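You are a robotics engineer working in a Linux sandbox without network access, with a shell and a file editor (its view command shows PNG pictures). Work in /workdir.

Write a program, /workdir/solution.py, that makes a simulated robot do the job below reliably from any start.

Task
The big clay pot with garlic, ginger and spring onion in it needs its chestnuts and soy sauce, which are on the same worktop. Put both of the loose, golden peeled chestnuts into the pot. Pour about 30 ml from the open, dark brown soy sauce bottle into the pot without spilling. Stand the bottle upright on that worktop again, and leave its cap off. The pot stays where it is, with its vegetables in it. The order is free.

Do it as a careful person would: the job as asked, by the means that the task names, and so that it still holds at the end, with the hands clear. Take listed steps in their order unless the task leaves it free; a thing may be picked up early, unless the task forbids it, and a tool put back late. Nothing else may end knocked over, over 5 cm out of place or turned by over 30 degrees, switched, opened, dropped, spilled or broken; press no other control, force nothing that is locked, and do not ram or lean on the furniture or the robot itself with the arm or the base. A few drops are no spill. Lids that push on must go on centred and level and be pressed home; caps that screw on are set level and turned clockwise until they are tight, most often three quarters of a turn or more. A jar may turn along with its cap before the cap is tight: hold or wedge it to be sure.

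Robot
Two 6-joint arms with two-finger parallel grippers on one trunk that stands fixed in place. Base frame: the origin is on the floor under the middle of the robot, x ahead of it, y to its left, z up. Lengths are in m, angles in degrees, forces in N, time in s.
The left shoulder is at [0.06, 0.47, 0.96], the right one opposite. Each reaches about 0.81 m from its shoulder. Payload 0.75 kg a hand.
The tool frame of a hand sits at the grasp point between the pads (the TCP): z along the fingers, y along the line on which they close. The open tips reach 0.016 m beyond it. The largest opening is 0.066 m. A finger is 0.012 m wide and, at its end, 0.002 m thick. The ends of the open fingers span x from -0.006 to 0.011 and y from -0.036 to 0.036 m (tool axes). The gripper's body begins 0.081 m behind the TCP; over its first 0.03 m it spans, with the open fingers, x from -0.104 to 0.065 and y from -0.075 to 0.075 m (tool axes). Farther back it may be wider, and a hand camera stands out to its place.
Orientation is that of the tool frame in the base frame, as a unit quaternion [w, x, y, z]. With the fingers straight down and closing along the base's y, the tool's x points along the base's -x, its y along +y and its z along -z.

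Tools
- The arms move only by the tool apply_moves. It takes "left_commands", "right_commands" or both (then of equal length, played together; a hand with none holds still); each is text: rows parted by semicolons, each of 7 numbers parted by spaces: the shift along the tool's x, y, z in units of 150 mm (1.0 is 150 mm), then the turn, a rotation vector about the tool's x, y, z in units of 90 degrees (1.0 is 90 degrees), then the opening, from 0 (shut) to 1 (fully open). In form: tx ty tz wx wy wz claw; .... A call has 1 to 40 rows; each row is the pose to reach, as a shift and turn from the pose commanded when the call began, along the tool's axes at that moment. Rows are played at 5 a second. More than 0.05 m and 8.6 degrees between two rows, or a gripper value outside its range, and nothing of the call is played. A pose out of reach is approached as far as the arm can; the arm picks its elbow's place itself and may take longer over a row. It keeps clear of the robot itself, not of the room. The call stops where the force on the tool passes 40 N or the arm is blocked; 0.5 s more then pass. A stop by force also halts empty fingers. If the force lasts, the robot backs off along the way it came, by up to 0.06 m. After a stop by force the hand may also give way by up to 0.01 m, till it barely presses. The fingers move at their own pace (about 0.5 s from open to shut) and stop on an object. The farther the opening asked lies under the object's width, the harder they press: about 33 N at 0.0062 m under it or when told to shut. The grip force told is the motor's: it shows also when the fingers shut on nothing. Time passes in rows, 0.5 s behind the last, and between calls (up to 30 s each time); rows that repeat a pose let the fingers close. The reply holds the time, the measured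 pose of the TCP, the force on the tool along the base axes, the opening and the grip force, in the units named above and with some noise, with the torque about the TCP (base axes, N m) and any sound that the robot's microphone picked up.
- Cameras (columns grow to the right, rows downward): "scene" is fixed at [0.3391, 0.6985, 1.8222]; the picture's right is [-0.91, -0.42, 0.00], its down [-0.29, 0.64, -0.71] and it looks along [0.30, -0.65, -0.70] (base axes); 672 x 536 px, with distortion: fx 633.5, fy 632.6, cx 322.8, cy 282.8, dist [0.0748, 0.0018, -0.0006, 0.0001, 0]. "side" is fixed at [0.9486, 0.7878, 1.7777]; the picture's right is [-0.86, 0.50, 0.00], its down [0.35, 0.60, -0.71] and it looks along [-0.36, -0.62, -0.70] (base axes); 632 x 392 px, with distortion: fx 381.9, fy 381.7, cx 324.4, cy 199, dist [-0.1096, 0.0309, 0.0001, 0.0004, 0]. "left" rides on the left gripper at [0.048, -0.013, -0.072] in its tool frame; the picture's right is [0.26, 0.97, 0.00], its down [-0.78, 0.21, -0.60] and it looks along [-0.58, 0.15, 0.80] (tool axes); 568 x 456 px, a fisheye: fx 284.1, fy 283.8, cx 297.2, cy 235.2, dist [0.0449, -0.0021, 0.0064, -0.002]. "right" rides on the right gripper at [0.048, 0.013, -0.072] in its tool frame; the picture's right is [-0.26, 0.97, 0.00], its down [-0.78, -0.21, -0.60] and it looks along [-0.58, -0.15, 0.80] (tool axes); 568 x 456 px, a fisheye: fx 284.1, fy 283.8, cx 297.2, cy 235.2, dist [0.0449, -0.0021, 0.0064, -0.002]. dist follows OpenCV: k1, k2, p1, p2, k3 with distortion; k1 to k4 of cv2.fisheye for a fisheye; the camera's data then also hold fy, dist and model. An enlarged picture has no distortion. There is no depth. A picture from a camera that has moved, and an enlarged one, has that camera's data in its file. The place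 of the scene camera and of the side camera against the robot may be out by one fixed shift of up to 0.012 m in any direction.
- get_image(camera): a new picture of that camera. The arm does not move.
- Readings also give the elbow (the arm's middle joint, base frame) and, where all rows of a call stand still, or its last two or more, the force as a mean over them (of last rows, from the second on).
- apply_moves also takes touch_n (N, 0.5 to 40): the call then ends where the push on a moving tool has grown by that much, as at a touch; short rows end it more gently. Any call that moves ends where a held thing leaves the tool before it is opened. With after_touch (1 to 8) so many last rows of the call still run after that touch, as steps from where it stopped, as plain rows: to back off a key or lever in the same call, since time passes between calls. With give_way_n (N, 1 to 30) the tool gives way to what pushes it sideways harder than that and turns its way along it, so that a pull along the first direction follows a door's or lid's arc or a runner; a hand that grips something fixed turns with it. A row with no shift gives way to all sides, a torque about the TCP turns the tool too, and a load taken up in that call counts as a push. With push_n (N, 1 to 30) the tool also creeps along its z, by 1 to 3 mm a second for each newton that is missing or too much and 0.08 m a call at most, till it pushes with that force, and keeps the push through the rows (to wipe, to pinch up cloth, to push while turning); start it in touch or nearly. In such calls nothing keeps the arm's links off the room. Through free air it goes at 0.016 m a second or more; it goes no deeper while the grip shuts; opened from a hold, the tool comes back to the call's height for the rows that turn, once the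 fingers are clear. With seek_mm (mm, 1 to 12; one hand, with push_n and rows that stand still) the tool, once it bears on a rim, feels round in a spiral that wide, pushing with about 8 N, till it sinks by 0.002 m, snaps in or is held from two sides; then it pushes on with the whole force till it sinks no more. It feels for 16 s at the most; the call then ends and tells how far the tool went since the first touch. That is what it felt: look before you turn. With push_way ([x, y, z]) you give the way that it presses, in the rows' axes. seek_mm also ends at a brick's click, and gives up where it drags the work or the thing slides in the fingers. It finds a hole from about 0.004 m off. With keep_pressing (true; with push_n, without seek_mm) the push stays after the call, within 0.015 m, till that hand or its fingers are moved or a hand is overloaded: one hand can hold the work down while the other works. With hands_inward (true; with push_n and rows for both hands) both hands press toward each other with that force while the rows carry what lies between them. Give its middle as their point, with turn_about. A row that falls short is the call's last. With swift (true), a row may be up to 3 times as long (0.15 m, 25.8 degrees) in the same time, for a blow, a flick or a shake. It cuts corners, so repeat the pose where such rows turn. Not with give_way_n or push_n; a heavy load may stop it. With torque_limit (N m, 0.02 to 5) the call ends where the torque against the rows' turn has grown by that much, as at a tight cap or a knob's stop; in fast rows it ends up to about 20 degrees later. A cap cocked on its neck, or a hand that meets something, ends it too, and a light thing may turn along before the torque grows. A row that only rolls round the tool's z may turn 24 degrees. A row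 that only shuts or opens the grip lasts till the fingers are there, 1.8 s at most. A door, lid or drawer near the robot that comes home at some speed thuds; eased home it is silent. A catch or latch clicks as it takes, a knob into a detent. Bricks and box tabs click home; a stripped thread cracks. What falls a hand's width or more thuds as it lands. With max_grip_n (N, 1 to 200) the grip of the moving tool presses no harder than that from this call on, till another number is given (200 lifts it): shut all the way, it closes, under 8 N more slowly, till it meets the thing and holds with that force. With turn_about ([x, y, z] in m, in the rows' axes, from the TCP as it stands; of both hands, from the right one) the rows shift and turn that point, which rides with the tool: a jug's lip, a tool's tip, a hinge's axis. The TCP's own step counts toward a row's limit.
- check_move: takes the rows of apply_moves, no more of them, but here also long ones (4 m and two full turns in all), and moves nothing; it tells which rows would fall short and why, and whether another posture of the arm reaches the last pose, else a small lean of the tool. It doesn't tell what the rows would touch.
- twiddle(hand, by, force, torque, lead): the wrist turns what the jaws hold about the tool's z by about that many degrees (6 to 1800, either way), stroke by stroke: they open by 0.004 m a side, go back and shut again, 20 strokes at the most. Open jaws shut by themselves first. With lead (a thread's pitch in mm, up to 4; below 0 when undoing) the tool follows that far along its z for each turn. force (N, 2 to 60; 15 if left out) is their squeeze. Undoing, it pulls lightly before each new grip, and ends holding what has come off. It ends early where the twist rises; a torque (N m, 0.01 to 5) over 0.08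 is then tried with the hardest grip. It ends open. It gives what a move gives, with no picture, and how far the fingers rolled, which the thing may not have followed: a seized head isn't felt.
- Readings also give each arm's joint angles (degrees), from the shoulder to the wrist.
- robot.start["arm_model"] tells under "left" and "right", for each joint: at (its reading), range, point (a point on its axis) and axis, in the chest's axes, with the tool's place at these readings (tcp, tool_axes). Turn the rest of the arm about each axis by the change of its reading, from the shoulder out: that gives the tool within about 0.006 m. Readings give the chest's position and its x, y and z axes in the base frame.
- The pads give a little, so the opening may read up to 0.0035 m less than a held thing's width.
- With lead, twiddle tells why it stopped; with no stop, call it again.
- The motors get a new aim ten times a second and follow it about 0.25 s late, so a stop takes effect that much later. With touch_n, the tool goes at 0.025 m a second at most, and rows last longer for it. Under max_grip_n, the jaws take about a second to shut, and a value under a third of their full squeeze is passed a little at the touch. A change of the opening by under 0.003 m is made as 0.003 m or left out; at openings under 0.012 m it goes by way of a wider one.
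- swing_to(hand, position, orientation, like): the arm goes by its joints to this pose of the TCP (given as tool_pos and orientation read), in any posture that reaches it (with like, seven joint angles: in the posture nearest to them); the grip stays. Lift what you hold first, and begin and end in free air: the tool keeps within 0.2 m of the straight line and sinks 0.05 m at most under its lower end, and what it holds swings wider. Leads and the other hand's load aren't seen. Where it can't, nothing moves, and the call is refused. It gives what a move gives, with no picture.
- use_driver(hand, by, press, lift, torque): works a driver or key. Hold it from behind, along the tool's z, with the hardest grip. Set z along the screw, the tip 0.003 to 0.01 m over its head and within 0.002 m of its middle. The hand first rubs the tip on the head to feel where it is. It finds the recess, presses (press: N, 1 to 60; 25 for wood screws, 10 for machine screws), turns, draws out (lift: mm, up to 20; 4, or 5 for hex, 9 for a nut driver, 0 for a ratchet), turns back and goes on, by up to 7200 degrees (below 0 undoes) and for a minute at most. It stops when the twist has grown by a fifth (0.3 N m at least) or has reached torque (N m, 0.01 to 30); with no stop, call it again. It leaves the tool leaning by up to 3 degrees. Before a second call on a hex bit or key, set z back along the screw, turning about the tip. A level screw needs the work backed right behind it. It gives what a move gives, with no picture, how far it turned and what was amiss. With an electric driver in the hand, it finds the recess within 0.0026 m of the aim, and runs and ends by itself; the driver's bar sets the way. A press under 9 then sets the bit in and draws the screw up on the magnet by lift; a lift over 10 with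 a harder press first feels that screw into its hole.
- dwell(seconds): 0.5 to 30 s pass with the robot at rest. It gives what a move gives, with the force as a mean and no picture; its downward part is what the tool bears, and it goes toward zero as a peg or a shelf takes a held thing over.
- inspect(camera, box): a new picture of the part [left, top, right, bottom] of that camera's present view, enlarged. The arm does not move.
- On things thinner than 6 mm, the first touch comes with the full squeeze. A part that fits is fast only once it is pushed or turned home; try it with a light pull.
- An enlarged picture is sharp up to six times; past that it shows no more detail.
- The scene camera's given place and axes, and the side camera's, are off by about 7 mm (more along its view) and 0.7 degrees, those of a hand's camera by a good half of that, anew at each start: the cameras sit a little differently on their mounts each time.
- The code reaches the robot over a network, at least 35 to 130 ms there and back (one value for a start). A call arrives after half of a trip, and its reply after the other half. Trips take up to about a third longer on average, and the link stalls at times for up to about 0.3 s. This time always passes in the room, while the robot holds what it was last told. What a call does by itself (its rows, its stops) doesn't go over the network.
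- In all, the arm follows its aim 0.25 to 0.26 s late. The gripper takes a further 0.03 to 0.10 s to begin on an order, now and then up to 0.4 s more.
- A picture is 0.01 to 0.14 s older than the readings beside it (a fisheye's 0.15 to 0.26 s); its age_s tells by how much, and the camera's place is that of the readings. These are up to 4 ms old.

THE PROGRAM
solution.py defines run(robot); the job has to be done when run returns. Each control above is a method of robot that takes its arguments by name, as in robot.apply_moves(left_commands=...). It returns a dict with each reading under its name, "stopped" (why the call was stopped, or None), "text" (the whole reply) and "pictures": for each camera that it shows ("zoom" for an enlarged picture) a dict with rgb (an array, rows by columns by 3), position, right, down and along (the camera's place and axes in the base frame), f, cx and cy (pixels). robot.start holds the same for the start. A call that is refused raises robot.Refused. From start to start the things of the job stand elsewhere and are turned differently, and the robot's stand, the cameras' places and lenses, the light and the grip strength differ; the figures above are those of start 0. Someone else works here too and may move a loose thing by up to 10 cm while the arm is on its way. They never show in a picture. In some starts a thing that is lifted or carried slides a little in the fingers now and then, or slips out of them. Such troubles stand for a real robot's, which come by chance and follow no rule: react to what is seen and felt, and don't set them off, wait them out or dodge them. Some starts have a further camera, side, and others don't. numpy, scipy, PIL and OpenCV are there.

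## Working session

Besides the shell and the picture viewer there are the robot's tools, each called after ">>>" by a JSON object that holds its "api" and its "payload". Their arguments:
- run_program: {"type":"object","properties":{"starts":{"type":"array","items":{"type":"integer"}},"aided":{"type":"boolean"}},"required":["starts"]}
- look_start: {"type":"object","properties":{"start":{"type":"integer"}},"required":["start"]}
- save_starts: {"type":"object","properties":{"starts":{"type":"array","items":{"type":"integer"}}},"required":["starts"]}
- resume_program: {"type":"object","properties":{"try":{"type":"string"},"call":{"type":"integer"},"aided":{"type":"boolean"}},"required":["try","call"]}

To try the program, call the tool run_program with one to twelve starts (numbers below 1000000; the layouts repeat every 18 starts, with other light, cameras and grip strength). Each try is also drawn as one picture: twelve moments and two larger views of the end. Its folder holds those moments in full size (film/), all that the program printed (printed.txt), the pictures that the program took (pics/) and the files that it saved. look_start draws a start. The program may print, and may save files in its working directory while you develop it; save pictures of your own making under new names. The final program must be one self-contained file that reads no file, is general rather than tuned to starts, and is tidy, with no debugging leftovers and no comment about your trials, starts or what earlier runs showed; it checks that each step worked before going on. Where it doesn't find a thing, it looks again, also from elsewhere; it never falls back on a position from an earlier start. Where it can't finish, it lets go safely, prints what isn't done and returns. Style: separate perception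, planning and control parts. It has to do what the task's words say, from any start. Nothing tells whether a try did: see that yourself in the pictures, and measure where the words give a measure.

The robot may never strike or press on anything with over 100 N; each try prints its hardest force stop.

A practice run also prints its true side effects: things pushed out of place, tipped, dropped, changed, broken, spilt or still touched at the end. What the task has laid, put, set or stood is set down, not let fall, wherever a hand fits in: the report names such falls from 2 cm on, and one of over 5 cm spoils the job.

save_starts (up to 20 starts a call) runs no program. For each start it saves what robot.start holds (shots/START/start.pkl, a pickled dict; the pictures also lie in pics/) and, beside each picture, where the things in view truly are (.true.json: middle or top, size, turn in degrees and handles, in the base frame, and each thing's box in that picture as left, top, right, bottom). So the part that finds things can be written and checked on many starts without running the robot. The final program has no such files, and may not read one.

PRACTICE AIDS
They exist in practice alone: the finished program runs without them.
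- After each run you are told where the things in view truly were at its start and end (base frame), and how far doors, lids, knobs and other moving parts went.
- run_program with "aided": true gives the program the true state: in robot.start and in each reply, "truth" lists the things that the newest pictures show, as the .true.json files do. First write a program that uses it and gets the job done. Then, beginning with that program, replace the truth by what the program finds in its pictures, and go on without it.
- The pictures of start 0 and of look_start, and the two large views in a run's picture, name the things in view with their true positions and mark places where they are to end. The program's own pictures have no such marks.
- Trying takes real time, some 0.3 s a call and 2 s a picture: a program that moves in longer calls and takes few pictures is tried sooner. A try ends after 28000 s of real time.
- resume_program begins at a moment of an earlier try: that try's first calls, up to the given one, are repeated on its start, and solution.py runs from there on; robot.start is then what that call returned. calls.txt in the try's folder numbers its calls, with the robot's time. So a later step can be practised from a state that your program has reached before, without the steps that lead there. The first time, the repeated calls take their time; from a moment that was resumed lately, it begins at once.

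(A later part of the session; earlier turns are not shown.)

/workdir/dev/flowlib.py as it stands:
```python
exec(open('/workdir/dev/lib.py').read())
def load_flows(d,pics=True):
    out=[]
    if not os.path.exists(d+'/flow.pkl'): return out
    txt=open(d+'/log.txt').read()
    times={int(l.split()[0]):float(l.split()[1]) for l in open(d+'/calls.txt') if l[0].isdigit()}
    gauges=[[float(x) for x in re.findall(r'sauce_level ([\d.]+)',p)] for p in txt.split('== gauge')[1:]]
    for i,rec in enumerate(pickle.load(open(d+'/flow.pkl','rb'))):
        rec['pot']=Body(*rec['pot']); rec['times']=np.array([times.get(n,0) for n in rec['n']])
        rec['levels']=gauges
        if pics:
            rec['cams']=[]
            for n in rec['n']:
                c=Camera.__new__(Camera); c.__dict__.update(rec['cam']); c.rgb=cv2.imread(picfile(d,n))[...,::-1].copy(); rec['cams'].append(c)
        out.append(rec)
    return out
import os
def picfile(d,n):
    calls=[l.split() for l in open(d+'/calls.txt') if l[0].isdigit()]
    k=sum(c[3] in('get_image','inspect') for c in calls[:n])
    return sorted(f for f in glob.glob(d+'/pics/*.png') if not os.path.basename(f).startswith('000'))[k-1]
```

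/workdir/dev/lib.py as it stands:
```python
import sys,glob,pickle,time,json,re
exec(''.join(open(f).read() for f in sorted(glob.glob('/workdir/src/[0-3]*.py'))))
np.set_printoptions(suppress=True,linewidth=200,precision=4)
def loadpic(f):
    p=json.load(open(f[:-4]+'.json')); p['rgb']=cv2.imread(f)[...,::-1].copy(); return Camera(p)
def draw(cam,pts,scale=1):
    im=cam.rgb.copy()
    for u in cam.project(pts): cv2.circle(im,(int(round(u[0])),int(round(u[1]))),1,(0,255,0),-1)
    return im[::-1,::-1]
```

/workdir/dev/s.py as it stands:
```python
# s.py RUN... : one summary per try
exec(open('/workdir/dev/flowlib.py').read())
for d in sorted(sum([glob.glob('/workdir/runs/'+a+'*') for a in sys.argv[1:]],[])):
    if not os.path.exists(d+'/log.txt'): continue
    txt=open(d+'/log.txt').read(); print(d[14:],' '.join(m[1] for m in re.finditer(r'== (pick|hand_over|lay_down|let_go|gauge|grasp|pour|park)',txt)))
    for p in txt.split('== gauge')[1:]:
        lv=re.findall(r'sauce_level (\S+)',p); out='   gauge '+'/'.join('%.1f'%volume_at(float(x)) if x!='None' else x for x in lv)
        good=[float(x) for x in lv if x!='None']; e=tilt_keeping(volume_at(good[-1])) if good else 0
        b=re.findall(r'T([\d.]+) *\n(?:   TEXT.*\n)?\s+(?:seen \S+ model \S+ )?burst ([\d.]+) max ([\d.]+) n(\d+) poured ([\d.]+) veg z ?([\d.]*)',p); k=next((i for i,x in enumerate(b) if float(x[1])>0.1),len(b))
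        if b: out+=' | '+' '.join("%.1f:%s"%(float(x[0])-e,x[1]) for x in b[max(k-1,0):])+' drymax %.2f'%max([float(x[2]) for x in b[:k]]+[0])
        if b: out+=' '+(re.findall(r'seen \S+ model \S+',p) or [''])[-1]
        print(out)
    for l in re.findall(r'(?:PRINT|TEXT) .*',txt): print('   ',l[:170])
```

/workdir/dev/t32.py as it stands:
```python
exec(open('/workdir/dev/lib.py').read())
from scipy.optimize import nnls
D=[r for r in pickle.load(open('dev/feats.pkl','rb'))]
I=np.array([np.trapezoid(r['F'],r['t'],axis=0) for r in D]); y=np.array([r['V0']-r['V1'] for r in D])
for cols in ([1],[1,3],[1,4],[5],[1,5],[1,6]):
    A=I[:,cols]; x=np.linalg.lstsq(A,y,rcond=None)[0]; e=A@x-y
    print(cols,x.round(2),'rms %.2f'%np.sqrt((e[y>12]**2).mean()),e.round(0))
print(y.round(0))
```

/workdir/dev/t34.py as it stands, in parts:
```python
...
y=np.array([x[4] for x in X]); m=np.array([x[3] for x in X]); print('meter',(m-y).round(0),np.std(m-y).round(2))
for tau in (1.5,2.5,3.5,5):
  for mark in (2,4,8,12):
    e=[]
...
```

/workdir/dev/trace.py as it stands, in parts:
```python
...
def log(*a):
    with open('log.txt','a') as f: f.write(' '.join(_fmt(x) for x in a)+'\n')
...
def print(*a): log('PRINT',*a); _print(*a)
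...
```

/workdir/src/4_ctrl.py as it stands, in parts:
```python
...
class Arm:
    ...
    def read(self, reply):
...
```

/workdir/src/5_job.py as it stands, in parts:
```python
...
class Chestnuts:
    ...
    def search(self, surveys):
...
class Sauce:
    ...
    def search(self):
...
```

>>> {"api": "run_program", "payload": {"starts": [1005,1006,1007,1008,1009,1010,1011,1022]}}

```text
start 1005: the program ran to its end; ended at 240 s after 427 calls; force stops 0; side effects: none; picture: runs/026_start1005/film.png
truly, at the start (base frame, m): peeled chestnut middle [0.615, 0.276, 0.921], turned 9.0 degrees; clay pot middle [0.62, -0.03, 0.965], turned 180.0 degrees; peeled chestnut middle [0.515, 0.207, 0.921], turned -125.0 degrees; soy sauce bottle middle [0.527, -0.268, 1.004], turned 137.0 degrees; sink unit worktop top [0.808, -0.017, 0.91], turned -90.0 degrees; front left burner knob middle [0.413, -0.454, 0.866], turned to 0.0 degrees (shut 0.0, open 270.0); rear left burner knob middle [0.413, -0.571, 0.866], turned to 0.0 degrees (shut 0.0, open 270.0); medium burner cap middle [0.598, -0.478, 0.918], turned -180.0 degrees; oven dial middle [0.413, -0.708, 0.866], turned to 0.0 degrees (shut 0.0, open 270.0)
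truly, at the end (base frame, m): peeled chestnut middle [0.597, 0.004, 0.938], turned -100.0 degrees; clay pot middle [0.62, -0.03, 0.965], turned 180.0 degrees; peeled chestnut middle [0.629, -0.04, 0.932], turned 130.0 degrees; soy sauce bottle middle [0.534, -0.267, 1.004], turned 134.0 degrees; sink unit worktop top [0.808, -0.017, 0.91], turned -90.0 degrees; front left burner knob middle [0.413, -0.454, 0.866], turned to 0.0 degrees (shut 0.0, open 270.0); rear left burner knob middle [0.413, -0.571, 0.866], turned to 0.0 degrees (shut 0.0, open 270.0); medium burner cap middle [0.598, -0.478, 0.918], turned -180.0 degrees; oven dial middle [0.413, -0.708, 0.866], turned to 0.0 degrees (shut 0.0, open 270.0)
truly, parts that move: front left burner knob turns from 0 (shut) to 270 (open) degrees: 0 at the start, 0 to 0 on the way, 0 at the end; rear left burner knob turns from 0 (shut) to 270 (open) degrees: 0 at the start, 0 to 0 on the way, 0 at the end; oven dial turns from 0 (shut) to 270 (open) degrees: 0 at the start, 0 to 0 on the way, 0 at the end
about 30 ml of sauce poured
Done.

start 1006: the program ran to its end; ended at 209 s after 238 calls; force stops 2, the hardest at 40 N; side effects: none; picture: runs/026_start1006/film.png
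truly, at the start (base frame, m): peeled chestnut middle [0.588, 0.288, 0.921], turned 178.0 degrees; clay pot middle [0.62, 0.02, 0.965], turned 180.0 degrees; peeled chestnut middle [0.595, 0.238, 0.921], turned -93.0 degrees; soy sauce bottle middle [0.578, -0.208, 1.004], turned 33.0 degrees; sink unit worktop top [0.808, 0.033, 0.91], turned -90.0 degrees; rear left burner knob middle [0.413, -0.521, 0.866], turned to 0.0 degrees (shut 0.0, open 270.0); front left burner knob middle [0.413, -0.404, 0.866], turned to 0.0 degrees (shut 0.0, open 270.0); oven dial middle [0.413, -0.658, 0.866], turned to 0.0 degrees (shut 0.0, open 270.0); medium burner cap middle [0.598, -0.428, 0.918], turned -180.0 degrees
truly, at the end (base frame, m): peeled chestnut middle [0.651, 0.049, 0.935], turned 94.0 degrees; clay pot middle [0.62, 0.02, 0.965], turned -180.0 degrees; peeled chestnut middle [0.613, -0.025, 0.932], turned -83.0 degrees; soy sauce bottle middle [0.581, -0.208, 1.004], turned 35.0 degrees; sink unit worktop top [0.808, 0.033, 0.91], turned -90.0 degrees; rear left burner knob middle [0.413, -0.521, 0.866], turned to 0.0 degrees (shut 0.0, open 270.0); front left burner knob middle [0.413, -0.404, 0.866], turned to 0.0 degrees (shut 0.0, open 270.0); oven dial middle [0.413, -0.658, 0.866], turned to 0.0 degrees (shut 0.0, open 270.0); medium burner cap middle [0.598, -0.428, 0.918], turned -180.0 degrees; rear right burner knob middle [0.413, -0.795, 0.866], turned to 0.0 degrees (shut 0.0, open 270.0)
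truly, parts that move: rear left burner knob turns from 0 (shut) to 270 (open) degrees: 0 at the start, 0 to 0 on the way, 0 at the end; front left burner knob turns from 0 (shut) to 270 (open) degrees: 0 at the start, 0 to 0 on the way, 0 at the end; oven dial turns from 0 (shut) to 270 (open) degrees: 0 at the start, 0 to 0 on the way, 0 at the end; rear right burner knob turns from 0 (shut) to 270 (open) degrees: 0 at the start, 0 to 0 on the way, 0 at the end
about 29 ml of sauce poured
Done.

start 1007: the program ran to its end; ended at 191 s after 397 calls; force stops 0; side effects: none; picture: runs/026_start1007/film.png
truly, at the start (base frame, m): peeled chestnut middle [0.533, 0.314, 0.921], turned -85.0 degrees; clay pot middle [0.62, 0.02, 0.965], turned 180.0 degrees; peeled chestnut middle [0.635, 0.311, 0.921], turned -108.0 degrees; soy sauce bottle middle [0.537, -0.216, 1.004], turned 28.0 degrees; sink unit worktop top [0.808, 0.033, 0.91], turned -90.0 degrees; rear left burner knob middle [0.413, -0.521, 0.866], turned to 0.0 degrees (shut 0.0, open 270.0); front left burner knob middle [0.413, -0.404, 0.866], turned to 0.0 degrees (shut 0.0, open 270.0); oven dial middle [0.413, -0.658, 0.866], turned to 0.0 degrees (shut 0.0, open 270.0); medium burner cap middle [0.598, -0.428, 0.918], turned -180.0 degrees
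truly, at the end (base frame, m): peeled chestnut middle [0.648, 0.053, 0.94], turned -111.0 degrees; clay pot middle [0.62, 0.02, 0.965], turned 180.0 degrees; peeled chestnut middle [0.618, -0.017, 0.932], turned -122.0 degrees; soy sauce bottle middle [0.538, -0.214, 1.004], turned 28.0 degrees; sink unit worktop top [0.808, 0.033, 0.91], turned -90.0 degrees; rear left burner knob middle [0.413, -0.521, 0.866], turned to 0.0 degrees (shut 0.0, open 270.0); front left burner knob middle [0.413, -0.404, 0.866], turned to 0.0 degrees (shut 0.0, open 270.0); oven dial middle [0.413, -0.658, 0.866], turned to 0.0 degrees (shut 0.0, open 270.0); medium burner cap middle [0.598, -0.428, 0.918], turned -180.0 degrees
truly, parts that move: rear left burner knob turns from 0 (shut) to 270 (open) degrees: 0 at the start, 0 to 0 on the way, 0 at the end; front left burner knob turns from 0 (shut) to 270 (open) degrees: 0 at the start, 0 to 0 on the way, 0 at the end; oven dial turns from 0 (shut) to 270 (open) degrees: 0 at the start, 0 to 0 on the way, 0 at the end
about 28 ml of sauce poured
Done.

start 1008: the program ran to its end; ended at 260 s after 332 calls; force stops 0; side effects: none; picture: runs/026_start1008/film.png
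truly, at the start (base frame, m): peeled chestnut middle [0.569, 0.232, 0.921], turned 56.0 degrees; clay pot middle [0.62, -0.08, 0.965], turned 180.0 degrees; peeled chestnut middle [0.637, 0.15, 0.921], turned 43.0 degrees; soy sauce bottle middle [0.661, -0.32, 1.004], turned -67.0 degrees; sink unit worktop top [0.808, -0.067, 0.91], turned -90.0 degrees; front left burner knob middle [0.413, -0.504, 0.866], turned to 0.0 degrees (shut 0.0, open 270.0); rear left burner knob middle [0.413, -0.621, 0.866], turned to 0.0 degrees (shut 0.0, open 270.0); medium burner cap middle [0.598, -0.528, 0.918], turned -180.0 degrees; oven dial middle [0.413, -0.758, 0.866], turned to 0.0 degrees (shut 0.0, open 270.0)
truly, at the end (base frame, m): peeled chestnut middle [0.66, -0.08, 0.938], turned -140.0 degrees; clay pot middle [0.62, -0.08, 0.965], turned -180.0 degrees; peeled chestnut middle [0.642, -0.033, 0.933], turned -132.0 degrees; soy sauce bottle middle [0.664, -0.317, 1.004], turned -67.0 degrees; sink unit worktop top [0.808, -0.067, 0.91], turned -90.0 degrees; front left burner knob middle [0.413, -0.504, 0.866], turned to 0.0 degrees (shut 0.0, open 270.0); rear left burner knob middle [0.413, -0.621, 0.866], turned to 0.0 degrees (shut 0.0, open 270.0); medium burner cap middle [0.598, -0.528, 0.918], turned -180.0 degrees; oven dial middle [0.413, -0.758, 0.866], turned to 0.0 degrees (shut 0.0, open 270.0)
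truly, parts that move: front left burner knob turns from 0 (shut) to 270 (open) degrees: 0 at the start, 0 to 0 on the way, 0 at the end; rear left burner knob turns from 0 (shut) to 270 (open) degrees: 0 at the start, 0 to 0 on the way, 0 at the end; oven dial turns from 0 (shut) to 270 (open) degrees: 0 at the start, 0 to 0 on the way, 0 at the end; kettle switch turns from 0 (shut) to 14 (open) degrees: 0 at the start, 0 to 0 on the way, 0 at the end; kettle lid turns from 0 (shut) to 82 (open) degrees: -0 at the start, -0 to -0 on the way, -0 at the end
about 30 ml of sauce poured
Done.

start 1009: the program ran to its end; ended at 296 s after 402 calls; force stops 0; side effects: none; picture: runs/026_start1009/film.png
truly, at the start (base frame, m): peeled chestnut middle [0.634, 0.285, 0.921], turned 86.0 degrees; clay pot middle [0.629, 0.032, 0.965], turned 170.0 degrees; peeled chestnut middle [0.571, 0.323, 0.921], turned -150.0 degrees; soy sauce bottle middle [0.533, -0.24, 1.004], turned 81.0 degrees; sink unit worktop top [0.808, 0.033, 0.91], turned -90.0 degrees; rear left burner knob middle [0.413, -0.521, 0.866], turned to 0.0 degrees (shut 0.0, open 270.0); front left burner knob middle [0.413, -0.404, 0.866], turned to 0.0 degrees (shut 0.0, open 270.0); oven dial middle [0.413, -0.658, 0.866], turned to 0.0 degrees (shut 0.0, open 270.0); medium burner cap middle [0.598, -0.428, 0.918], turned -180.0 degrees; spring onion piece middle [0.567, 0.04, 0.926], turned -123.0 degrees; ginger slice middle [0.585, 0.071, 0.924], turned 170.0 degrees; garlic clove middle [0.595, 0.094, 0.926], turned 101.0 degrees; spring onion piece middle [0.579, 0.049, 0.927], turned -117.0 degrees; spring onion piece middle [0.598, 0.055, 0.928], turned 51.0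 degrees; ginger slice middle [0.631, 0.122, 0.935], turned 159.0 degrees; spring onion piece middle [0.628, 0.103, 0.931], turned -5.0 degrees
truly, at the end (base frame, m): peeled chestnut middle [0.621, -0.005, 0.933], turned 106.0 degrees; clay pot middle [0.629, 0.032, 0.965], turned 170.0 degrees; peeled chestnut middle [0.63, 0.04, 0.933], turned 8.0 degrees; soy sauce bottle middle [0.538, -0.237, 1.004], turned 80.0 degrees; sink unit worktop top [0.808, 0.033, 0.91], turned -90.0 degrees; rear left burner knob middle [0.413, -0.521, 0.866], turned to 0.0 degrees (shut 0.0, open 270.0); front left burner knob middle [0.413, -0.404, 0.866], turned to 0.0 degrees (shut 0.0, open 270.0); oven dial middle [0.413, -0.658, 0.866], turned to 0.0 degrees (shut 0.0, open 270.0); medium burner cap middle [0.598, -0.428, 0.918], turned -180.0 degrees; spring onion piece middle [0.556, 0.075, 0.928], turned -114.0 degrees; garlic clove middle [0.586, 0.083, 0.926], turned 125.0 degrees; spring onion piece middle [0.601, 0.091, 0.926], turned 155.0 degrees; spring onion piece middle [0.61, 0.096, 0.929], turned -21.0 degrees; ginger slice middle [0.583, 0.037, 0.928], turned 70.0 degrees; spring onion piece middle [0.581, 0.025, 0.924], turned -125.0 degrees; spring onion piece middle [0.615, 0.058, 0.933], turned 77.0 degrees
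truly, parts that move: rear left burner knob turns from 0 (shut) to 270 (open) degrees: 0 at the start, 0 to 0 on the way, 0 at the end; front left burner knob turns from 0 (shut) to 270 (open) degrees: 0 at the start, 0 to 0 on the way, 0 at the end; oven dial turns from 0 (shut) to 270 (open) degrees: 0 at the start, 0 to 0 on the way, 0 at the end
about 34 ml of sauce poured
Done.

start 1010: the program ran to its end; ended at 263 s after 283 calls; force stops 0; side effects: none; picture: runs/026_start1010/film.png
truly, at the start (base frame, m): peeled chestnut middle [0.613, 0.232, 0.921], turned 166.0 degrees; clay pot middle [0.636, -0.081, 0.965], turned -6.0 degrees; peeled chestnut middle [0.611, 0.18, 0.921], turned 98.0 degrees; soy sauce bottle middle [0.617, -0.33, 1.004], turned -175.0 degrees; sink unit worktop top [0.808, -0.067, 0.91], turned -90.0 degrees; front left burner knob middle [0.413, -0.504, 0.866], turned to 0.0 degrees (shut 0.0, open 270.0); rear left burner knob middle [0.413, -0.621, 0.866], turned to 0.0 degrees (shut 0.0, open 270.0); medium burner cap middle [0.598, -0.528, 0.918], turned -180.0 degrees; oven dial middle [0.413, -0.758, 0.866], turned to 0.0 degrees (shut 0.0, open 270.0)
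truly, at the end (base frame, m): peeled chestnut middle [0.669, -0.096, 0.932], turned 98.0 degrees; clay pot middle [0.636, -0.081, 0.965], turned -6.0 degrees; peeled chestnut middle [0.636, -0.046, 0.931], turned -153.0 degrees; soy sauce bottle middle [0.62, -0.331, 1.004], turned -176.0 degrees; sink unit worktop top [0.808, -0.067, 0.91], turned -90.0 degrees; front left burner knob middle [0.413, -0.504, 0.866], turned to 0.0 degrees (shut 0.0, open 270.0); rear left burner knob middle [0.413, -0.621, 0.866], turned to 0.0 degrees (shut 0.0, open 270.0); medium burner cap middle [0.598, -0.528, 0.918], turned -180.0 degrees; oven dial middle [0.413, -0.758, 0.866], turned to 0.0 degrees (shut 0.0, open 270.0)
truly, parts that move: front left burner knob turns from 0 (shut) to 270 (open) degrees: 0 at the start, 0 to 0 on the way, 0 at the end; rear left burner knob turns from 0 (shut) to 270 (open) degrees: 0 at the start, 0 to 0 on the way, 0 at the end; oven dial turns from 0 (shut) to 270 (open) degrees: 0 at the start, 0 to 0 on the way, 0 at the end; kettle switch turns from 0 (shut) to 14 (open) degrees: 0 at the start, 0 to 0 on the way, 0 at the end
about 27 ml of sauce poured
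Done.

start 1011: the program ran to its end; ended at 206 s after 301 calls; force stops 0; side effects: none; picture: runs/026_start1011/film.png
truly, at the start (base frame, m): peeled chestnut middle [0.65, 0.319, 0.921], turned -70.0 degrees; clay pot middle [0.632, 0.061, 0.965], turned 174.0 degrees; peeled chestnut middle [0.514, 0.337, 0.921], turned -139.0 degrees; soy sauce bottle middle [0.669, -0.192, 1.004], turned -157.0 degrees; sink unit worktop top [0.808, 0.033, 0.91], turned -90.0 degrees; rear left burner knob middle [0.413, -0.521, 0.866], turned to 0.0 degrees (shut 0.0, open 270.0); front left burner knob middle [0.413, -0.404, 0.866], turned to 0.0 degrees (shut 0.0, open 270.0); oven dial middle [0.413, -0.658, 0.866], turned to 0.0 degrees (shut 0.0, open 270.0); medium burner cap middle [0.598, -0.428, 0.918], turned -180.0 degrees
truly, at the end (base frame, m): peeled chestnut middle [0.628, 0.032, 0.932], turned -56.0 degrees; clay pot middle [0.632, 0.061, 0.965], turned 174.0 degrees; peeled chestnut middle [0.651, 0.074, 0.932], turned 170.0 degrees; soy sauce bottle middle [0.67, -0.191, 1.004], turned -164.0 degrees; sink unit worktop top [0.808, 0.033, 0.91], turned -90.0 degrees; rear left burner knob middle [0.413, -0.521, 0.866], turned to 0.0 degrees (shut 0.0, open 270.0); front left burner knob middle [0.413, -0.404, 0.866], turned to 0.0 degrees (shut 0.0, open 270.0); oven dial middle [0.413, -0.658, 0.866], turned to 0.0 degrees (shut 0.0, open 270.0); medium burner cap middle [0.598, -0.428, 0.918], turned -180.0 degrees; rear right burner knob middle [0.413, -0.795, 0.866], turned to 0.0 degrees (shut 0.0, open 270.0)
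truly, parts that move: rear left burner knob turns from 0 (shut) to 270 (open) degrees: 0 at the start, 0 to 0 on the way, 0 at the end; front left burner knob turns from 0 (shut) to 270 (open) degrees: 0 at the start, 0 to 0 on the way, 0 at the end; oven dial turns from 0 (shut) to 270 (open) degrees: 0 at the start, 0 to 0 on the way, 0 at the end; kettle switch turns from 0 (shut) to 14 (open) degrees: 0 at the start, 0 to 0 on the way, 0 at the end; kettle lid turns from 0 (shut) to 82 (open) degrees: -0 at the start, -0 to -0 on the way, -0 at the end; rear right burner knob turns from 0 (shut) to 270 (open) degrees: 0 at the start, 0 to 0 on the way, 0 at the end
about 31 ml of sauce poured
Done.

start 1022: the program ran to its end; ended at 249 s after 327 calls; force stops 0; side effects: none; picture: runs/026_start1022/film.png
truly, at the start (base frame, m): peeled chestnut middle [0.541, 0.25, 0.921], turned 5.0 degrees; clay pot middle [0.62, -0.03, 0.965], turned 180.0 degrees; peeled chestnut middle [0.616, 0.249, 0.921], turned 55.0 degrees; soy sauce bottle middle [0.562, -0.298, 1.004], turned -81.0 degrees; sink unit worktop top [0.808, -0.017, 0.91], turned -90.0 degrees; front left burner knob middle [0.413, -0.454, 0.866], turned to 0.0 degrees (shut 0.0, open 270.0); rear left burner knob middle [0.413, -0.571, 0.866], turned to 0.0 degrees (shut 0.0, open 270.0); medium burner cap middle [0.598, -0.478, 0.918], turned -180.0 degrees; oven dial middle [0.413, -0.708, 0.866], turned to 0.0 degrees (shut 0.0, open 270.0)
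truly, at the end (base frame, m): peeled chestnut middle [0.652, -0.033, 0.939], turned -120.0 degrees; clay pot middle [0.62, -0.03, 0.965], turned -180.0 degrees; peeled chestnut middle [0.637, 0.015, 0.933], turned -163.0 degrees; soy sauce bottle middle [0.565, -0.299, 1.004], turned -82.0 degrees; sink unit worktop top [0.808, -0.017, 0.91], turned -90.0 degrees; front left burner knob middle [0.413, -0.454, 0.866], turned to 0.0 degrees (shut 0.0, open 270.0); rear left burner knob middle [0.413, -0.571, 0.866], turned to 0.0 degrees (shut 0.0, open 270.0); medium burner cap middle [0.598, -0.478, 0.918], turned -180.0 degrees; oven dial middle [0.413, -0.708, 0.866], turned to 0.0 degrees (shut 0.0, open 270.0); left burner grate middle [0.703, -0.466, 0.926], turned 180.0 degrees
truly, parts that move: front left burner knob turns from 0 (shut) to 270 (open) degrees: 0 at the start, 0 to 0 on the way, 0 at the end; rear left burner knob turns from 0 (shut) to 270 (open) degrees: 0 at the start, 0 to 0 on the way, 0 at the end; oven dial turns from 0 (shut) to 270 (open) degrees: 0 at the start, 0 to 0 on the way, 0 at the end
about 27 ml of sauce poured
Done.
```

```bash
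cd /workdir; cp solution.py dev/solution_026.py; python3 dev/s.py 026; grep -n "stopped" runs/026_start1006/log.txt
```

```text
026_start1005 pick hand_over lay_down pick hand_over lay_down gauge grasp pour gauge park
   gauge 173.7/171.5 | 0.0:0.0 0.6:1.9 1.1:9.7 1.8:19.9 2.1:26.5 2.4:29.8 2.7:30.6 drymax 0.03 seen 32.4 model 27.6
   gauge 142.5/142.9
    PRINT about 30 ml of sauce poured
    PRINT Done.
026_start1006 pick lay_down pick lay_down gauge grasp pour gauge park
   gauge 161.8/162.7 | 0.7:0.0 1.5:6.8 2.0:10.2 2.5:19.1 2.8:21.4 3.1:28.7 3.5:31.0 drymax 0.00 seen 30.3 model 29.8
   gauge 132.8/133.6
    TEXT stops so far: 1, the hardest at 40 N stopped in row 5 (left hand): the force on the tool passed its limit at 40 N (the readings are from after the stop); the command
    TEXT stops so far: 2, the hardest at 40 N stopped in row 8 (left hand): the force on the tool passed its limit at 40 N (the readings are from after the stop); the command
    TEXT stops so far: 2, the hardest at 40 N
    TEXT stops so far: 2, the hardest at 40 N
    TEXT stops so far: 2, the hardest at 40 N
    TEXT stops so far: 2, the hardest at 40 N
    PRINT about 29 ml of sauce poured
    PRINT Done.
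026_start1007 pick lay_down pick lay_down gauge grasp pour gauge park
   gauge 143.7/144.1 | 1.2:0.0 1.5:1.3 2.0:7.6 2.5:15.4 2.8:17.9 3.3:26.0 3.8:30.1 drymax 0.01 seen 29.6 model 28.4
   gauge 114.6/116.3
    PRINT about 28 ml of sauce poured
    PRINT Done.
026_start1008 pick hand_over lay_down pick hand_over lay_down gauge grasp pour gauge park
   gauge 175.3/174.9 | 0.2:0.0 0.7:0.4 1.0:1.5 1.2:1.7 2.1:12.6 2.7:20.5 2.9:27.4 3.3:30.0 drymax 0.00 seen 30.3 model 28.9
   gauge 145.0/145.8
    PRINT about 30 ml of sauce poured
    PRINT Done.
026_start1009 pick lay_down pick lay_down gauge grasp pour gauge grasp pour gauge park
   gauge 160.6/161.4 | -0.3:0.0 0.3:0.5 1.0:8.7 1.1:10.7 1.9:23.2 2.4:27.2 2.9:30.2 drymax 0.00 seen 29.0 model 29.4
   gauge 136.6/136.1 | 0.3:0.0 1.1:0.2 1.3:0.8 1.8:3.6 2.3:8.8 drymax 0.00 seen 7.3 model 7.2
   gauge 127.3/127.3
    PRINT about 34 ml of sauce poured
    PRINT Done.
026_start1010 pick hand_over lay_down pick hand_over lay_down gauge grasp pour gauge park
   gauge 193.0/193.0 | 0.6:0.0 1.2:9.1 1.6:11.3 2.2:20.3 2.4:21.8 3.1:30.9 drymax 0.06 seen 24.2 model 30.2
   gauge 166.1/166.5
    PRINT about 27 ml of sauce poured
    PRINT Done.
026_start1011 pick lay_down pick lay_down gauge grasp pour gauge park
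   gauge 183.8/184.2 | 1.2:0.0 1.9:1.3 2.0:3.7 2.8:12.3 3.1:13.7 3.5:21.9 4.1:25.9 4.7:31.9 drymax 0.09 seen 29.0 model 29.5
   gauge 153.4/153.0
    PRINT about 31 ml of sauce poured
    PRINT Done.
026_start1022 pick hand_over lay_down pick hand_over lay_down gauge grasp pour gauge park
   gauge 185.9/186.3 | -0.3:0.0 -0.0:0.5 0.1:0.5 1.1:1.4 1.3:7.9 2.0:17.2 2.2:19.4 2.9:30.1 drymax 0.00 seen 27.3 model 26.7
   gauge 158.9/158.9
    PRINT about 27 ml of sauce poured
    PRINT Done.
64:   TEXT stops so far: 1, the hardest at 40 N stopped in row 5 (left hand): the force on the tool passed its limit at 40 N (the readings are from after the stop); the commanded pose is now the measured one
65: #32 t42.0 l n19 Pose([0.6423 0.0534 0.9583] y-35 p47) err [0. 0. 0.] [0. 0. 0.] F [-27.  20.  -5.] w 0.0479 g0 q [-36  55  31  -1  50   0] stopped in row 5 (left hand): the force on the tool passed its limit at 40 N (the readings are from after the stop); the commanded pose is now the measured one
66:   TEXT stops so far: 2, the hardest at 40 N stopped in row 8 (left hand): the force on the tool passed its limit at 40 N (the readings are from after the stop); the commanded pose is now the measured one
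67: #33 t44.1 l n22 Pose([0.6422 0.053  0.9657] y-35 p45) err [0. 0. 0.] [0. 0. 0.] F [-20.  15.  -1.] w 0.0479 g0 q [-36  53  34  -1  49   0] stopped in row 8 (left hand): the force on the tool passed its limit at 40 N (the readings are from after the stop); the commanded pose is now the measured one
```

View /workdir/runs/026_start1009/film.png

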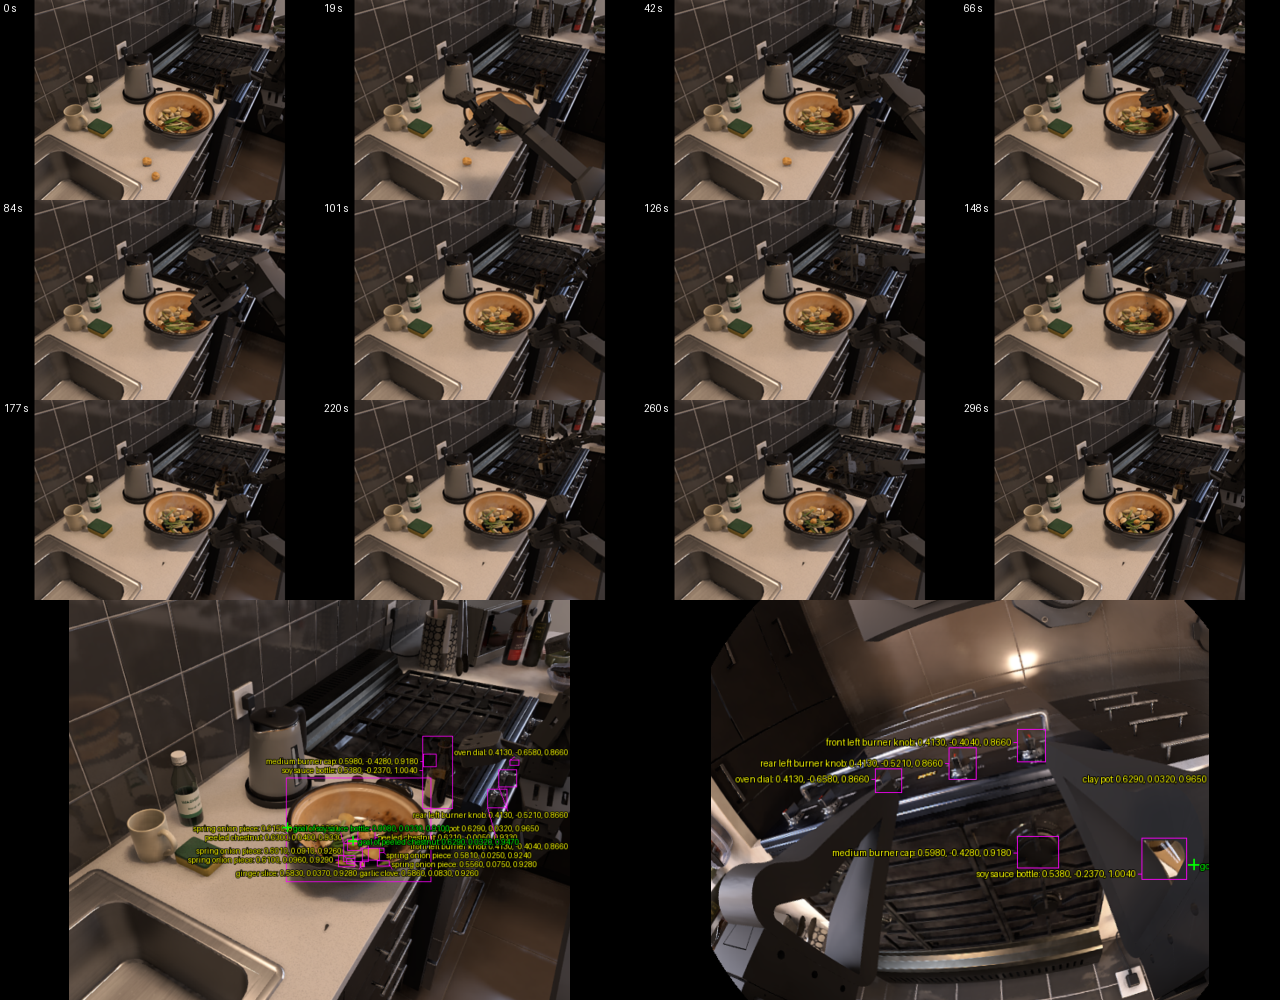

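```bash
cd /workdir && ls runs/026_start1009/film | head -30; python3 - <<'E'
import cv2,glob,numpy as np
f=sorted(glob.glob('/workdir/runs/026_start1009/film/*')); print([cv2.imread(x).shape for x in f][-4:])
E
sed -n 55,72p runs/026_start1006/log.txt | cut -c1-220
```

```text
00_0s.png
01_19s.png
02_42s.png
03_66s.png
04_84s.png
05_101s.png
06_126s.png
07_148s.png
08_177s.png
09_220s.png
10_260s.png
11_296s.png
[(400, 640, 3), (400, 640, 3), (400, 640, 3), (400, 640, 3)]
    refind_pot (Body([0.6286 0.0222 0.9072] ax [0.4 1.4]), 0.5257) 
    level left Body([0.6305 0.0292 0.9052] ax [0. 0.]) tilt [ 1.3 -0.9 -0. ] in tool [ 22.3 -16.3  75.5]
    plan_nut_release (Pose([0.6494 0.0472 0.9478] y-36 p45), [0.0238 0.0145 0.    ], 0.0098) 
 #26 t33.6 l n7 Pose([0.6419 0.052  0.992 ] y-36 p44) err [-0. -1. -2.] [-0.1  0.6  0.5] F [ 6. -4.  6.] w 0.0319 g12 q [-36  52  31  -1  50   0] 
 #27 t34.4 l n1 Pose([0.6419 0.0527 0.9784] y-36 p44) err [  0.  -2. -11.] [-0.1  1.   0.3] F [ 15. -12.   6.] w 0.0319 g12 q [-36  52  33  -2  49   0] 
 #28 t35.3 l n1 Pose([0.6415 0.0541 0.9872] y-36 p45) err [  0.  -1. -12.] [-0.1  1.5  0.2] F [-25.  16.  -6.] w 0.0319 g12 q [-36  52  32  -2  51   0] 
 #29 t37.6 l n8 Pose([0.6495 0.0493 0.9569] y-35 p44) err [ 1.  1. -3.] [-0.3  0.5  0.1] F [-14.  11.   0.] w 0.0319 g12 q [-36  55  32  -1  47   0] 
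 #30 t39.0 l n4 Pose([0.6505 0.0476 0.952 ] y-36 p45) err [2. 2. 2.] [-0.3  0.1  0.3] F [-28.  21.  -2.] w 0.0319 g13 q [-36  57  29  -2  48   0] 
 #31 t40.5 l n1 Pose([0.6506 0.0477 0.9524] y-36 p44) err [2. 2. 2.] [-0.4 -0.   0.3] F [ 2. -2.  1.] w 0.0479 g0 q [-36  57  29  -2  49   0] 
   TEXT stops so far: 1, the hardest at 40 N stopped in row 5 (left hand): the force on the tool passed its limit at 40 N (the readings are from after the stop); the commanded pose is now the measured one
 #32 t42.0 l n19 Pose([0.6423 0.0534 0.9583] y-35 p47) err [0. 0. 0.] [0. 0. 0.] F [-27.  20.  -5.] w 0.0479 g0 q [-36  55  31  -1  50   0] stopped in row 5 (left hand): the force on the tool passed its limit at 40 N (th
   TEXT stops so far: 2, the hardest at 40 N stopped in row 8 (left hand): the force on the tool passed its limit at 40 N (the readings are from after the stop); the commanded pose is now the measured one
 #33 t44.1 l n22 Pose([0.6422 0.053  0.9657] y-35 p45) err [0. 0. 0.] [0. 0. 0.] F [-20.  15.  -1.] w 0.0479 g0 q [-36  53  34  -1  49   0] stopped in row 8 (left hand): the force on the tool passed its limit at 40 N (th
   TEXT stops so far: 2, the hardest at 40 N
 #34 t48.9 l n21 Pose([0.4771 0.1491 1.1705] y-38 p48) err [  5.  -2. -15.] [ 0.1  0.5 -0.1] F [ 17. -14.  10.] w 0.0479 g0 q [-38   8  69  -2  61   0] 
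== survey left 22 wall 86
   TEXT stops so far: 2, the hardest at 40 N
 #35 t51.2 l n8 Pose([0.4358 0.3189 1.2534] y-23 p61) err [  5.  -1. -17.] [ 0.6  0.9 -0.1] F [  0.   0. -10.] w 0.0 g3 q [-22   0  56  -2  95   0] 
```

```bash
cd /workdir && python3 - <<'E'
exec(open('/workdir/dev/flowlib.py').read())
d='runs/026_start1009'
L=open(d+'/log.txt').read().split('\n')
ns=[int(re.match(r' #(\d+)',l).group(1)) for l in L if 'get_image left' in l]
print(ns)
a=cv2.imread(d+'/film/11_296s.png'); print(a.shape)
ims=[cv2.resize(a[280:380,330:450],(720,600),interpolation=cv2.INTER_CUBIC)]
ims+=[cv2.resize(cv2.imread(picfile(d,n))[::-1,::-1],(720,600)) for n in ns[-3:-2]+ns[-1:]]
cv2.imwrite('dev/v.png',np.hstack(ims))
E
```

```text
[2, 4, 6, 8, 10, 12, 14, 22, 25, 32, 34, 36, 39, 41, 44, 48, 51, 59, 73, 75, 96, 261, 263, 283]
(400, 640, 3)
```

View /workdir/dev/v.png

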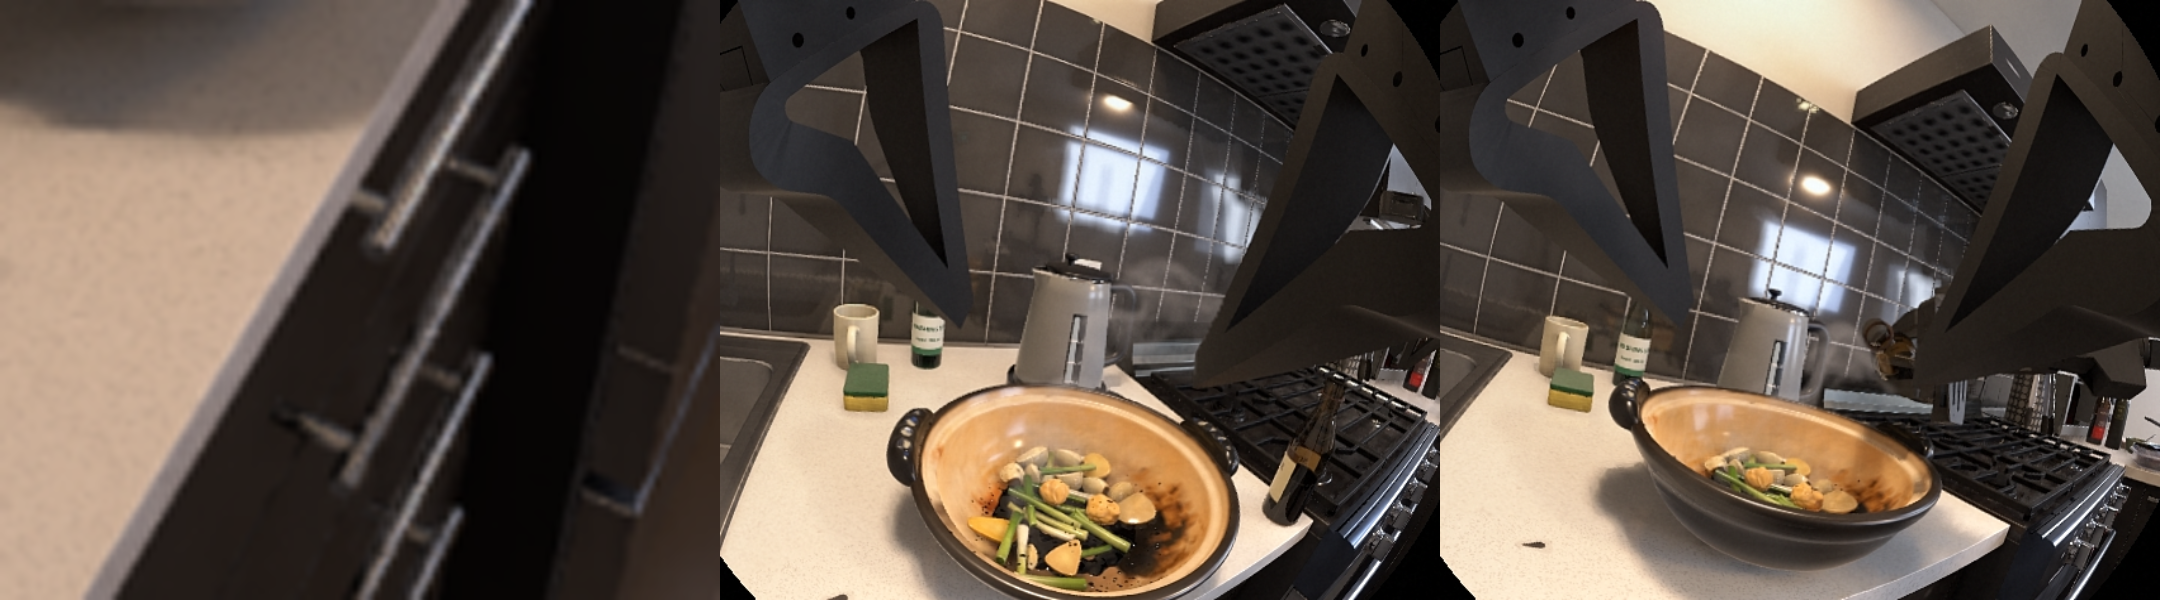

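```bash
cd /workdir && cat > dev/t40.py <<'E'
# chestnut picks and held-bottle poses per try
exec(open('/workdir/dev/flowlib.py').read())
for d in sorted(sum([glob.glob('runs/'+a+'*') for a in sys.argv[1:]],[])):
    txt=open(d+'/log.txt').read()
    first=re.search(r'find_nuts (\(.*\))',txt).group(1)
    picks=[re.findall(r'locate_nut \((\[.*?\])',p.split('== hand_over')[0].split('== lay_down')[0])[-1:] for p in txt.split('== pick')[1:]]
    held=re.findall(r'refind_held \(Body\(\[(.*?)\] (?:ax )?\[(.*?)\]\), ([\d.]+)',txt)
    H=np.array([[float(x) for x in (a+' '+b+' '+c).split()] for a,b,c in held])
    gh=-(H[:,:3]*H[:,3:6]).sum(1)*1000; an=np.degrees(np.arctan2(H[:,5],H[:,3]))
    print(d[5:],re.sub(r'(\.\d\d)\d+',r'\1',first+' picks '+str(picks)).replace("'",""),'h',gh.round(0),'a',an.round(0),'s',H[:,6].min().round(2))
E
python3 dev/t40.py 025 026; python3 dev/t29.py 026 >/dev/null; python3 dev/t31.py >/dev/null; python3 dev/t32.py; sed -i 's/for tau in (1.5,2.5,3.5,5)/for tau in (2.5,3,4)/; s/for mark in (2,4,8,12)/for mark in (4,6,9)/' dev/t34.py; python3 dev/t34.py
```

```text
025_start1001 ([0.65 0.26 0.91], [0.54 0.26 0.91]) picks [[[0.54 0.27  0.91]], [[0.65 0.27 0.92 ]]] h [78. 79. 77. 77. 79. 78.] a [-163. -163. -163. -163. -163. -163.] s 0.71
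025_start1002 ([0.66 0.32 0.91], [0.57 0.25 0.91]) picks [[[0.58 0.25 0.92]], [[0.66 0.33 0.91]]] h [78. 78. 77. 77. 80. 80.] a [-165. -165. -165. -165. -165. -164.] s 0.67
025_start1003 ([0.64 0.16 0.90], [0.58 0.24 0.90]) picks [[[0.57 0.23 0.92]], [[0.63 0.15 0.91]]] h [78. 76. 74. 76. 74. 76.] a [-165. -165. -165. -165. -166. -165.] s 0.61
025_start1004 ([0.61 0.24 0.91], [0.53 0.25 0.91]) picks [[[0.53 0.25 0.92]]] h [81. 81. 82. 82. 81. 81.] a [-165. -165. -164. -164. -164. -164.] s 0.67
026_start1005 ([0.62 0.27 0.91], [0.51 0.21 0.91]) picks [[[0.51 0.21 0.92]], [[0.61 0.28 0.91]]] h [85. 81. 79. 78. 67. 81.] a [-164. -166. -166. -167. -170. -165.] s 0.56
026_start1006 ([0.59 0.23 0.91], [0.59 0.28  0.91]) picks [[[0.59 0.28 0.92]], [[0.59 0.23 0.91]]] h [81. 79. 80. 80. 84. 85.] a [-165. -165. -165. -165. -162. -160.] s 0.63
026_start1007 ([0.63 0.30 0.91 ], [0.53 0.31 0.91 ]) picks [[[0.53 0.31 0.91 ]], [[0.63 0.30 0.92]]] h [81. 80. 80. 80. 81. 81.] a [-165. -165. -165. -165. -164. -165.] s 0.62
026_start1008 ([0.64  0.15 0.89], [0.57  0.23 0.89]) picks [[[0.57 0.22 0.91]], [[0.63 0.14 0.91]]] h [80. 80. 81. 81. 81. 81.] a [-166. -166. -165. -165. -166. -165.] s 0.66
026_start1009 ([0.63 0.26 0.91], [0.57 0.30 0.91]) picks [[[0.56 0.31 0.92]], [[0.63 0.27  0.92]]] h [83. 81. 78. 81. 81. 81. 72. 73. 78. 78. 82. 80.] a [-164. -165. -165. -165. -165. -165. -166. -166. -163. -163. -162. -162.] s 0.58
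026_start1010 ([0.62 0.18 0.90], [0.63 0.24 0.90]) picks [[[0.61 0.24 0.91]], [[0.61 0.18 0.92]]] h [79. 79. 78. 78. 79. 79.] a [-165. -164. -164. -164. -164. -164.] s 0.59
026_start1011 ([0.66 0.32 0.91], [0.52 0.34 0.91]) picks [[[0.51 0.34 0.92]], [[0.65 0.32 0.92]]] h [81. 82. 82. 82. 82. 83.] a [-165. -165. -165. -165. -166. -165.] s 0.65
026_start1022 ([0.61 0.24 0.91], [0.54 0.25 0.91]) picks [[[0.54 0.25 0.92]], [[0.61 0.25 0.91]]] h [82. 81. 81. 81. 82. 82.] a [-165. -165. -165. -165. -166. -166.] s 0.66
[1] [2.05] rms 3.76 [-1. -2.  7.  1.  2.  0. -1.  4.  2. -4.  0. -3.  0. -6. -9.  1.  4.  2.  2. -5.  3. -2. -1. -0. -3.]
[1, 3] [1.47 2.94] rms 2.92 [-2. -1.  3.  5. -0. -1. -1.  1.  0.  0.  0. -3.  0. -5. -8.  3.  2.  1.  1. -0.  4. -2. -2. -2.  0.]
[1, 4] [1.46 3.84] rms 2.92 [-2. -2.  3.  5. -0. -1. -1.  1.  0.  0.  0. -3.  1. -5. -8.  3.  2.  1.  1. -1.  5. -2. -2. -2.  0.]
[5] [2.96] rms 3.82 [-1. -2.  8.  0.  0. -0. -0.  2.  2. -4.  0. -3.  1. -6. -9.  1.  2.  1.  1. -6.  4. -1. -2.  2. -2.]
[1, 5] [1.36 0.99] rms 3.75 [-1. -2.  7.  1.  1. -0. -1.  4.  2. -4.  0. -3.  1. -6. -9.  1.  3.  2.  2. -5.  3. -2. -2.  0. -3.]
[1, 6] [1.46 1.05] rms 3.48 [ -2.  -3.   5.   4.   1.  -1.  -2.   3.   1.  -1.   0.  -3.  -0.  -6. -10.   1.   3.   2.   1.  -2.   5.  -1.  -1.  -2.  -0.]
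[30. 35. 48. 30. 24.  7. 35. 24.  4. 24.  0.  7. 29. 38. 40. 31. 30. 29. 28. 30. 25.  9. 27. 31. 27.]
meter [-2. -1.  3.  6.  1. -0.  2.  4.  4. -3. -7.  6.  2.  3.  3.  1.  6.  2.  6.  4.] 3.23
2.5 4 model [-2. -3.  1. -5.  8. -4.  0.  2. -3. -0.  1.  1. -3.  3. -1.  1.  4.  4.  3. -1.] 2.92 blend [0.42 0.55] 2.27
2.5 6 model [-1. -2. -1. -3. -1. -3.  1. -0. -4.  1. -0.  2. -2.  3.  1.  2.  6.  5.  2.  1.] 2.51 blend [0.32 0.66] 2.2
2.5 9 model [-8. -3. -1. -1.  0. -1.  4.  1. -3.  1. -2.  3. -0.  2.  2.  2.  6.  7.  3.  1.] 3.15 blend [0.45 0.51] 2.75
3 4 model [-2. -2. -0. -5.  8. -3.  0.  1. -3. -1.  1.  0. -3.  3. -1.  1.  4.  3.  2. -1.] 2.87 blend [0.42 0.56] 2.19
3 6 model [-1. -2. -1. -4.  0. -2.  1. -1. -4.  0. -0.  1. -1.  3.  1.  2.  5.  5.  1.  0.] 2.46 blend [0.32 0.66] 2.12
3 9 model [-8. -2. -2. -2.  1. -1.  4.  0. -3.  0. -2.  3.  0.  2.  1.  2.  6.  6.  2.  0.] 3.07 blend [0.43 0.54] 2.67
4 4 model [-2. -2. -2. -6.  8. -3.  0. -1. -3. -1.  0. -1. -3.  3. -2. -0.  3.  2.  1. -3.] 2.91 blend [0.43 0.55] 2.11
4 6 model [-1. -2. -3. -5.  2. -2.  2. -2. -5. -0. -1. -0. -1.  4. -0.  2.  4.  4.  0. -1.] 2.51 blend [0.35 0.64] 2.05
4 9 model [-8. -2. -3. -2.  3. -1.  4. -1. -3.  0. -2.  2.  0.  2.  1.  2.  5.  5.  1. -0.] 3.07 blend [0.44 0.53] 2.58
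```

```bash
cd /workdir && grep -H "PRINT" runs/*/log.txt | grep -v "Done\.\|ml of sauce poured\|1004" | cut -c1-170 | awk '{c[$0]++} END{for(k in c) print k, c[k]}' | sort | head -50; grep -l -i "left the tool\|leaves the tool\|slip\|thud" runs/*/log.txt runs/*/printed.txt 2>/dev/null | tr '\n' ' '; ls runs/026_start1005; head -c 600 runs/026_start1005/calls.txt
```

```text
runs/012_start4/log.txt:PRINT sauce: the bottle is not to be seen 5
runs/012_start4/log.txt:PRINT sauce: the right arm stopped: stopped in row 4 (right hand): the force on the tool passed its limit at 40 N (the readings are from after the 2
runs/013_start0/log.txt:PRINT chestnut: the fingers missed it 1
runs/014_start110/log.txt:PRINT Not done: the bottle is not stood back in its place 1
runs/014_start110/log.txt:PRINT sauce: the bottle is still in the hand 1
runs/014_start110/log.txt:PRINT the bottle does not get down to the worktop 3
runs/014_start111/log.txt:PRINT sauce: the bottle is not where the hand is going 6
runs/018_start114/log.txt:PRINT sauce: the bottle slid down in the fingers 1
runs/022_start127/log.txt:PRINT sauce: the bottle is not where the hand is going 1
runs/014_start111/log.txt runs/014_start122/log.txt runs/014_start124/log.txt runs/017_start117/log.txt runs/019_start126/log.txt runs/019_start133/log.txt runs/021_start133/log.txt runs/022_start117/log.txt runs/022_start126/log.txt runs/022_start133/log.txt calls.txt
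film
film.png
flow.pkl
log.txt
pics
printed.txt
solution.py
1 2.6 s apply_moves
2 2.7 s get_image
3 4.0 s apply_moves
4 4.1 s get_image
5 7.4 s apply_moves
6 7.4 s get_image
7 8.8 s apply_moves
8 8.9 s get_image
9 10.7 s apply_moves
10 10.8 s get_image
11 12.3 s apply_moves
12 12.3 s get_image
13 13.7 s apply_moves
14 13.8 s get_image
15 16.0 s apply_moves
16 18.7 s apply_moves
17 21.0 s apply_moves
18 21.1 s get_image
19 22.4 s apply_moves
20 22.4 s get_image
21 27.5 s apply_moves
22 31.3 s apply_moves
23 32.1 s apply_moves
24 32.9 s apply_moves
25 33.0 s get_image
26 34.5 s apply_moves
27 34.6 s get_image
28 36.4 s apply_moves
29 36.4 s get_image
30 
```

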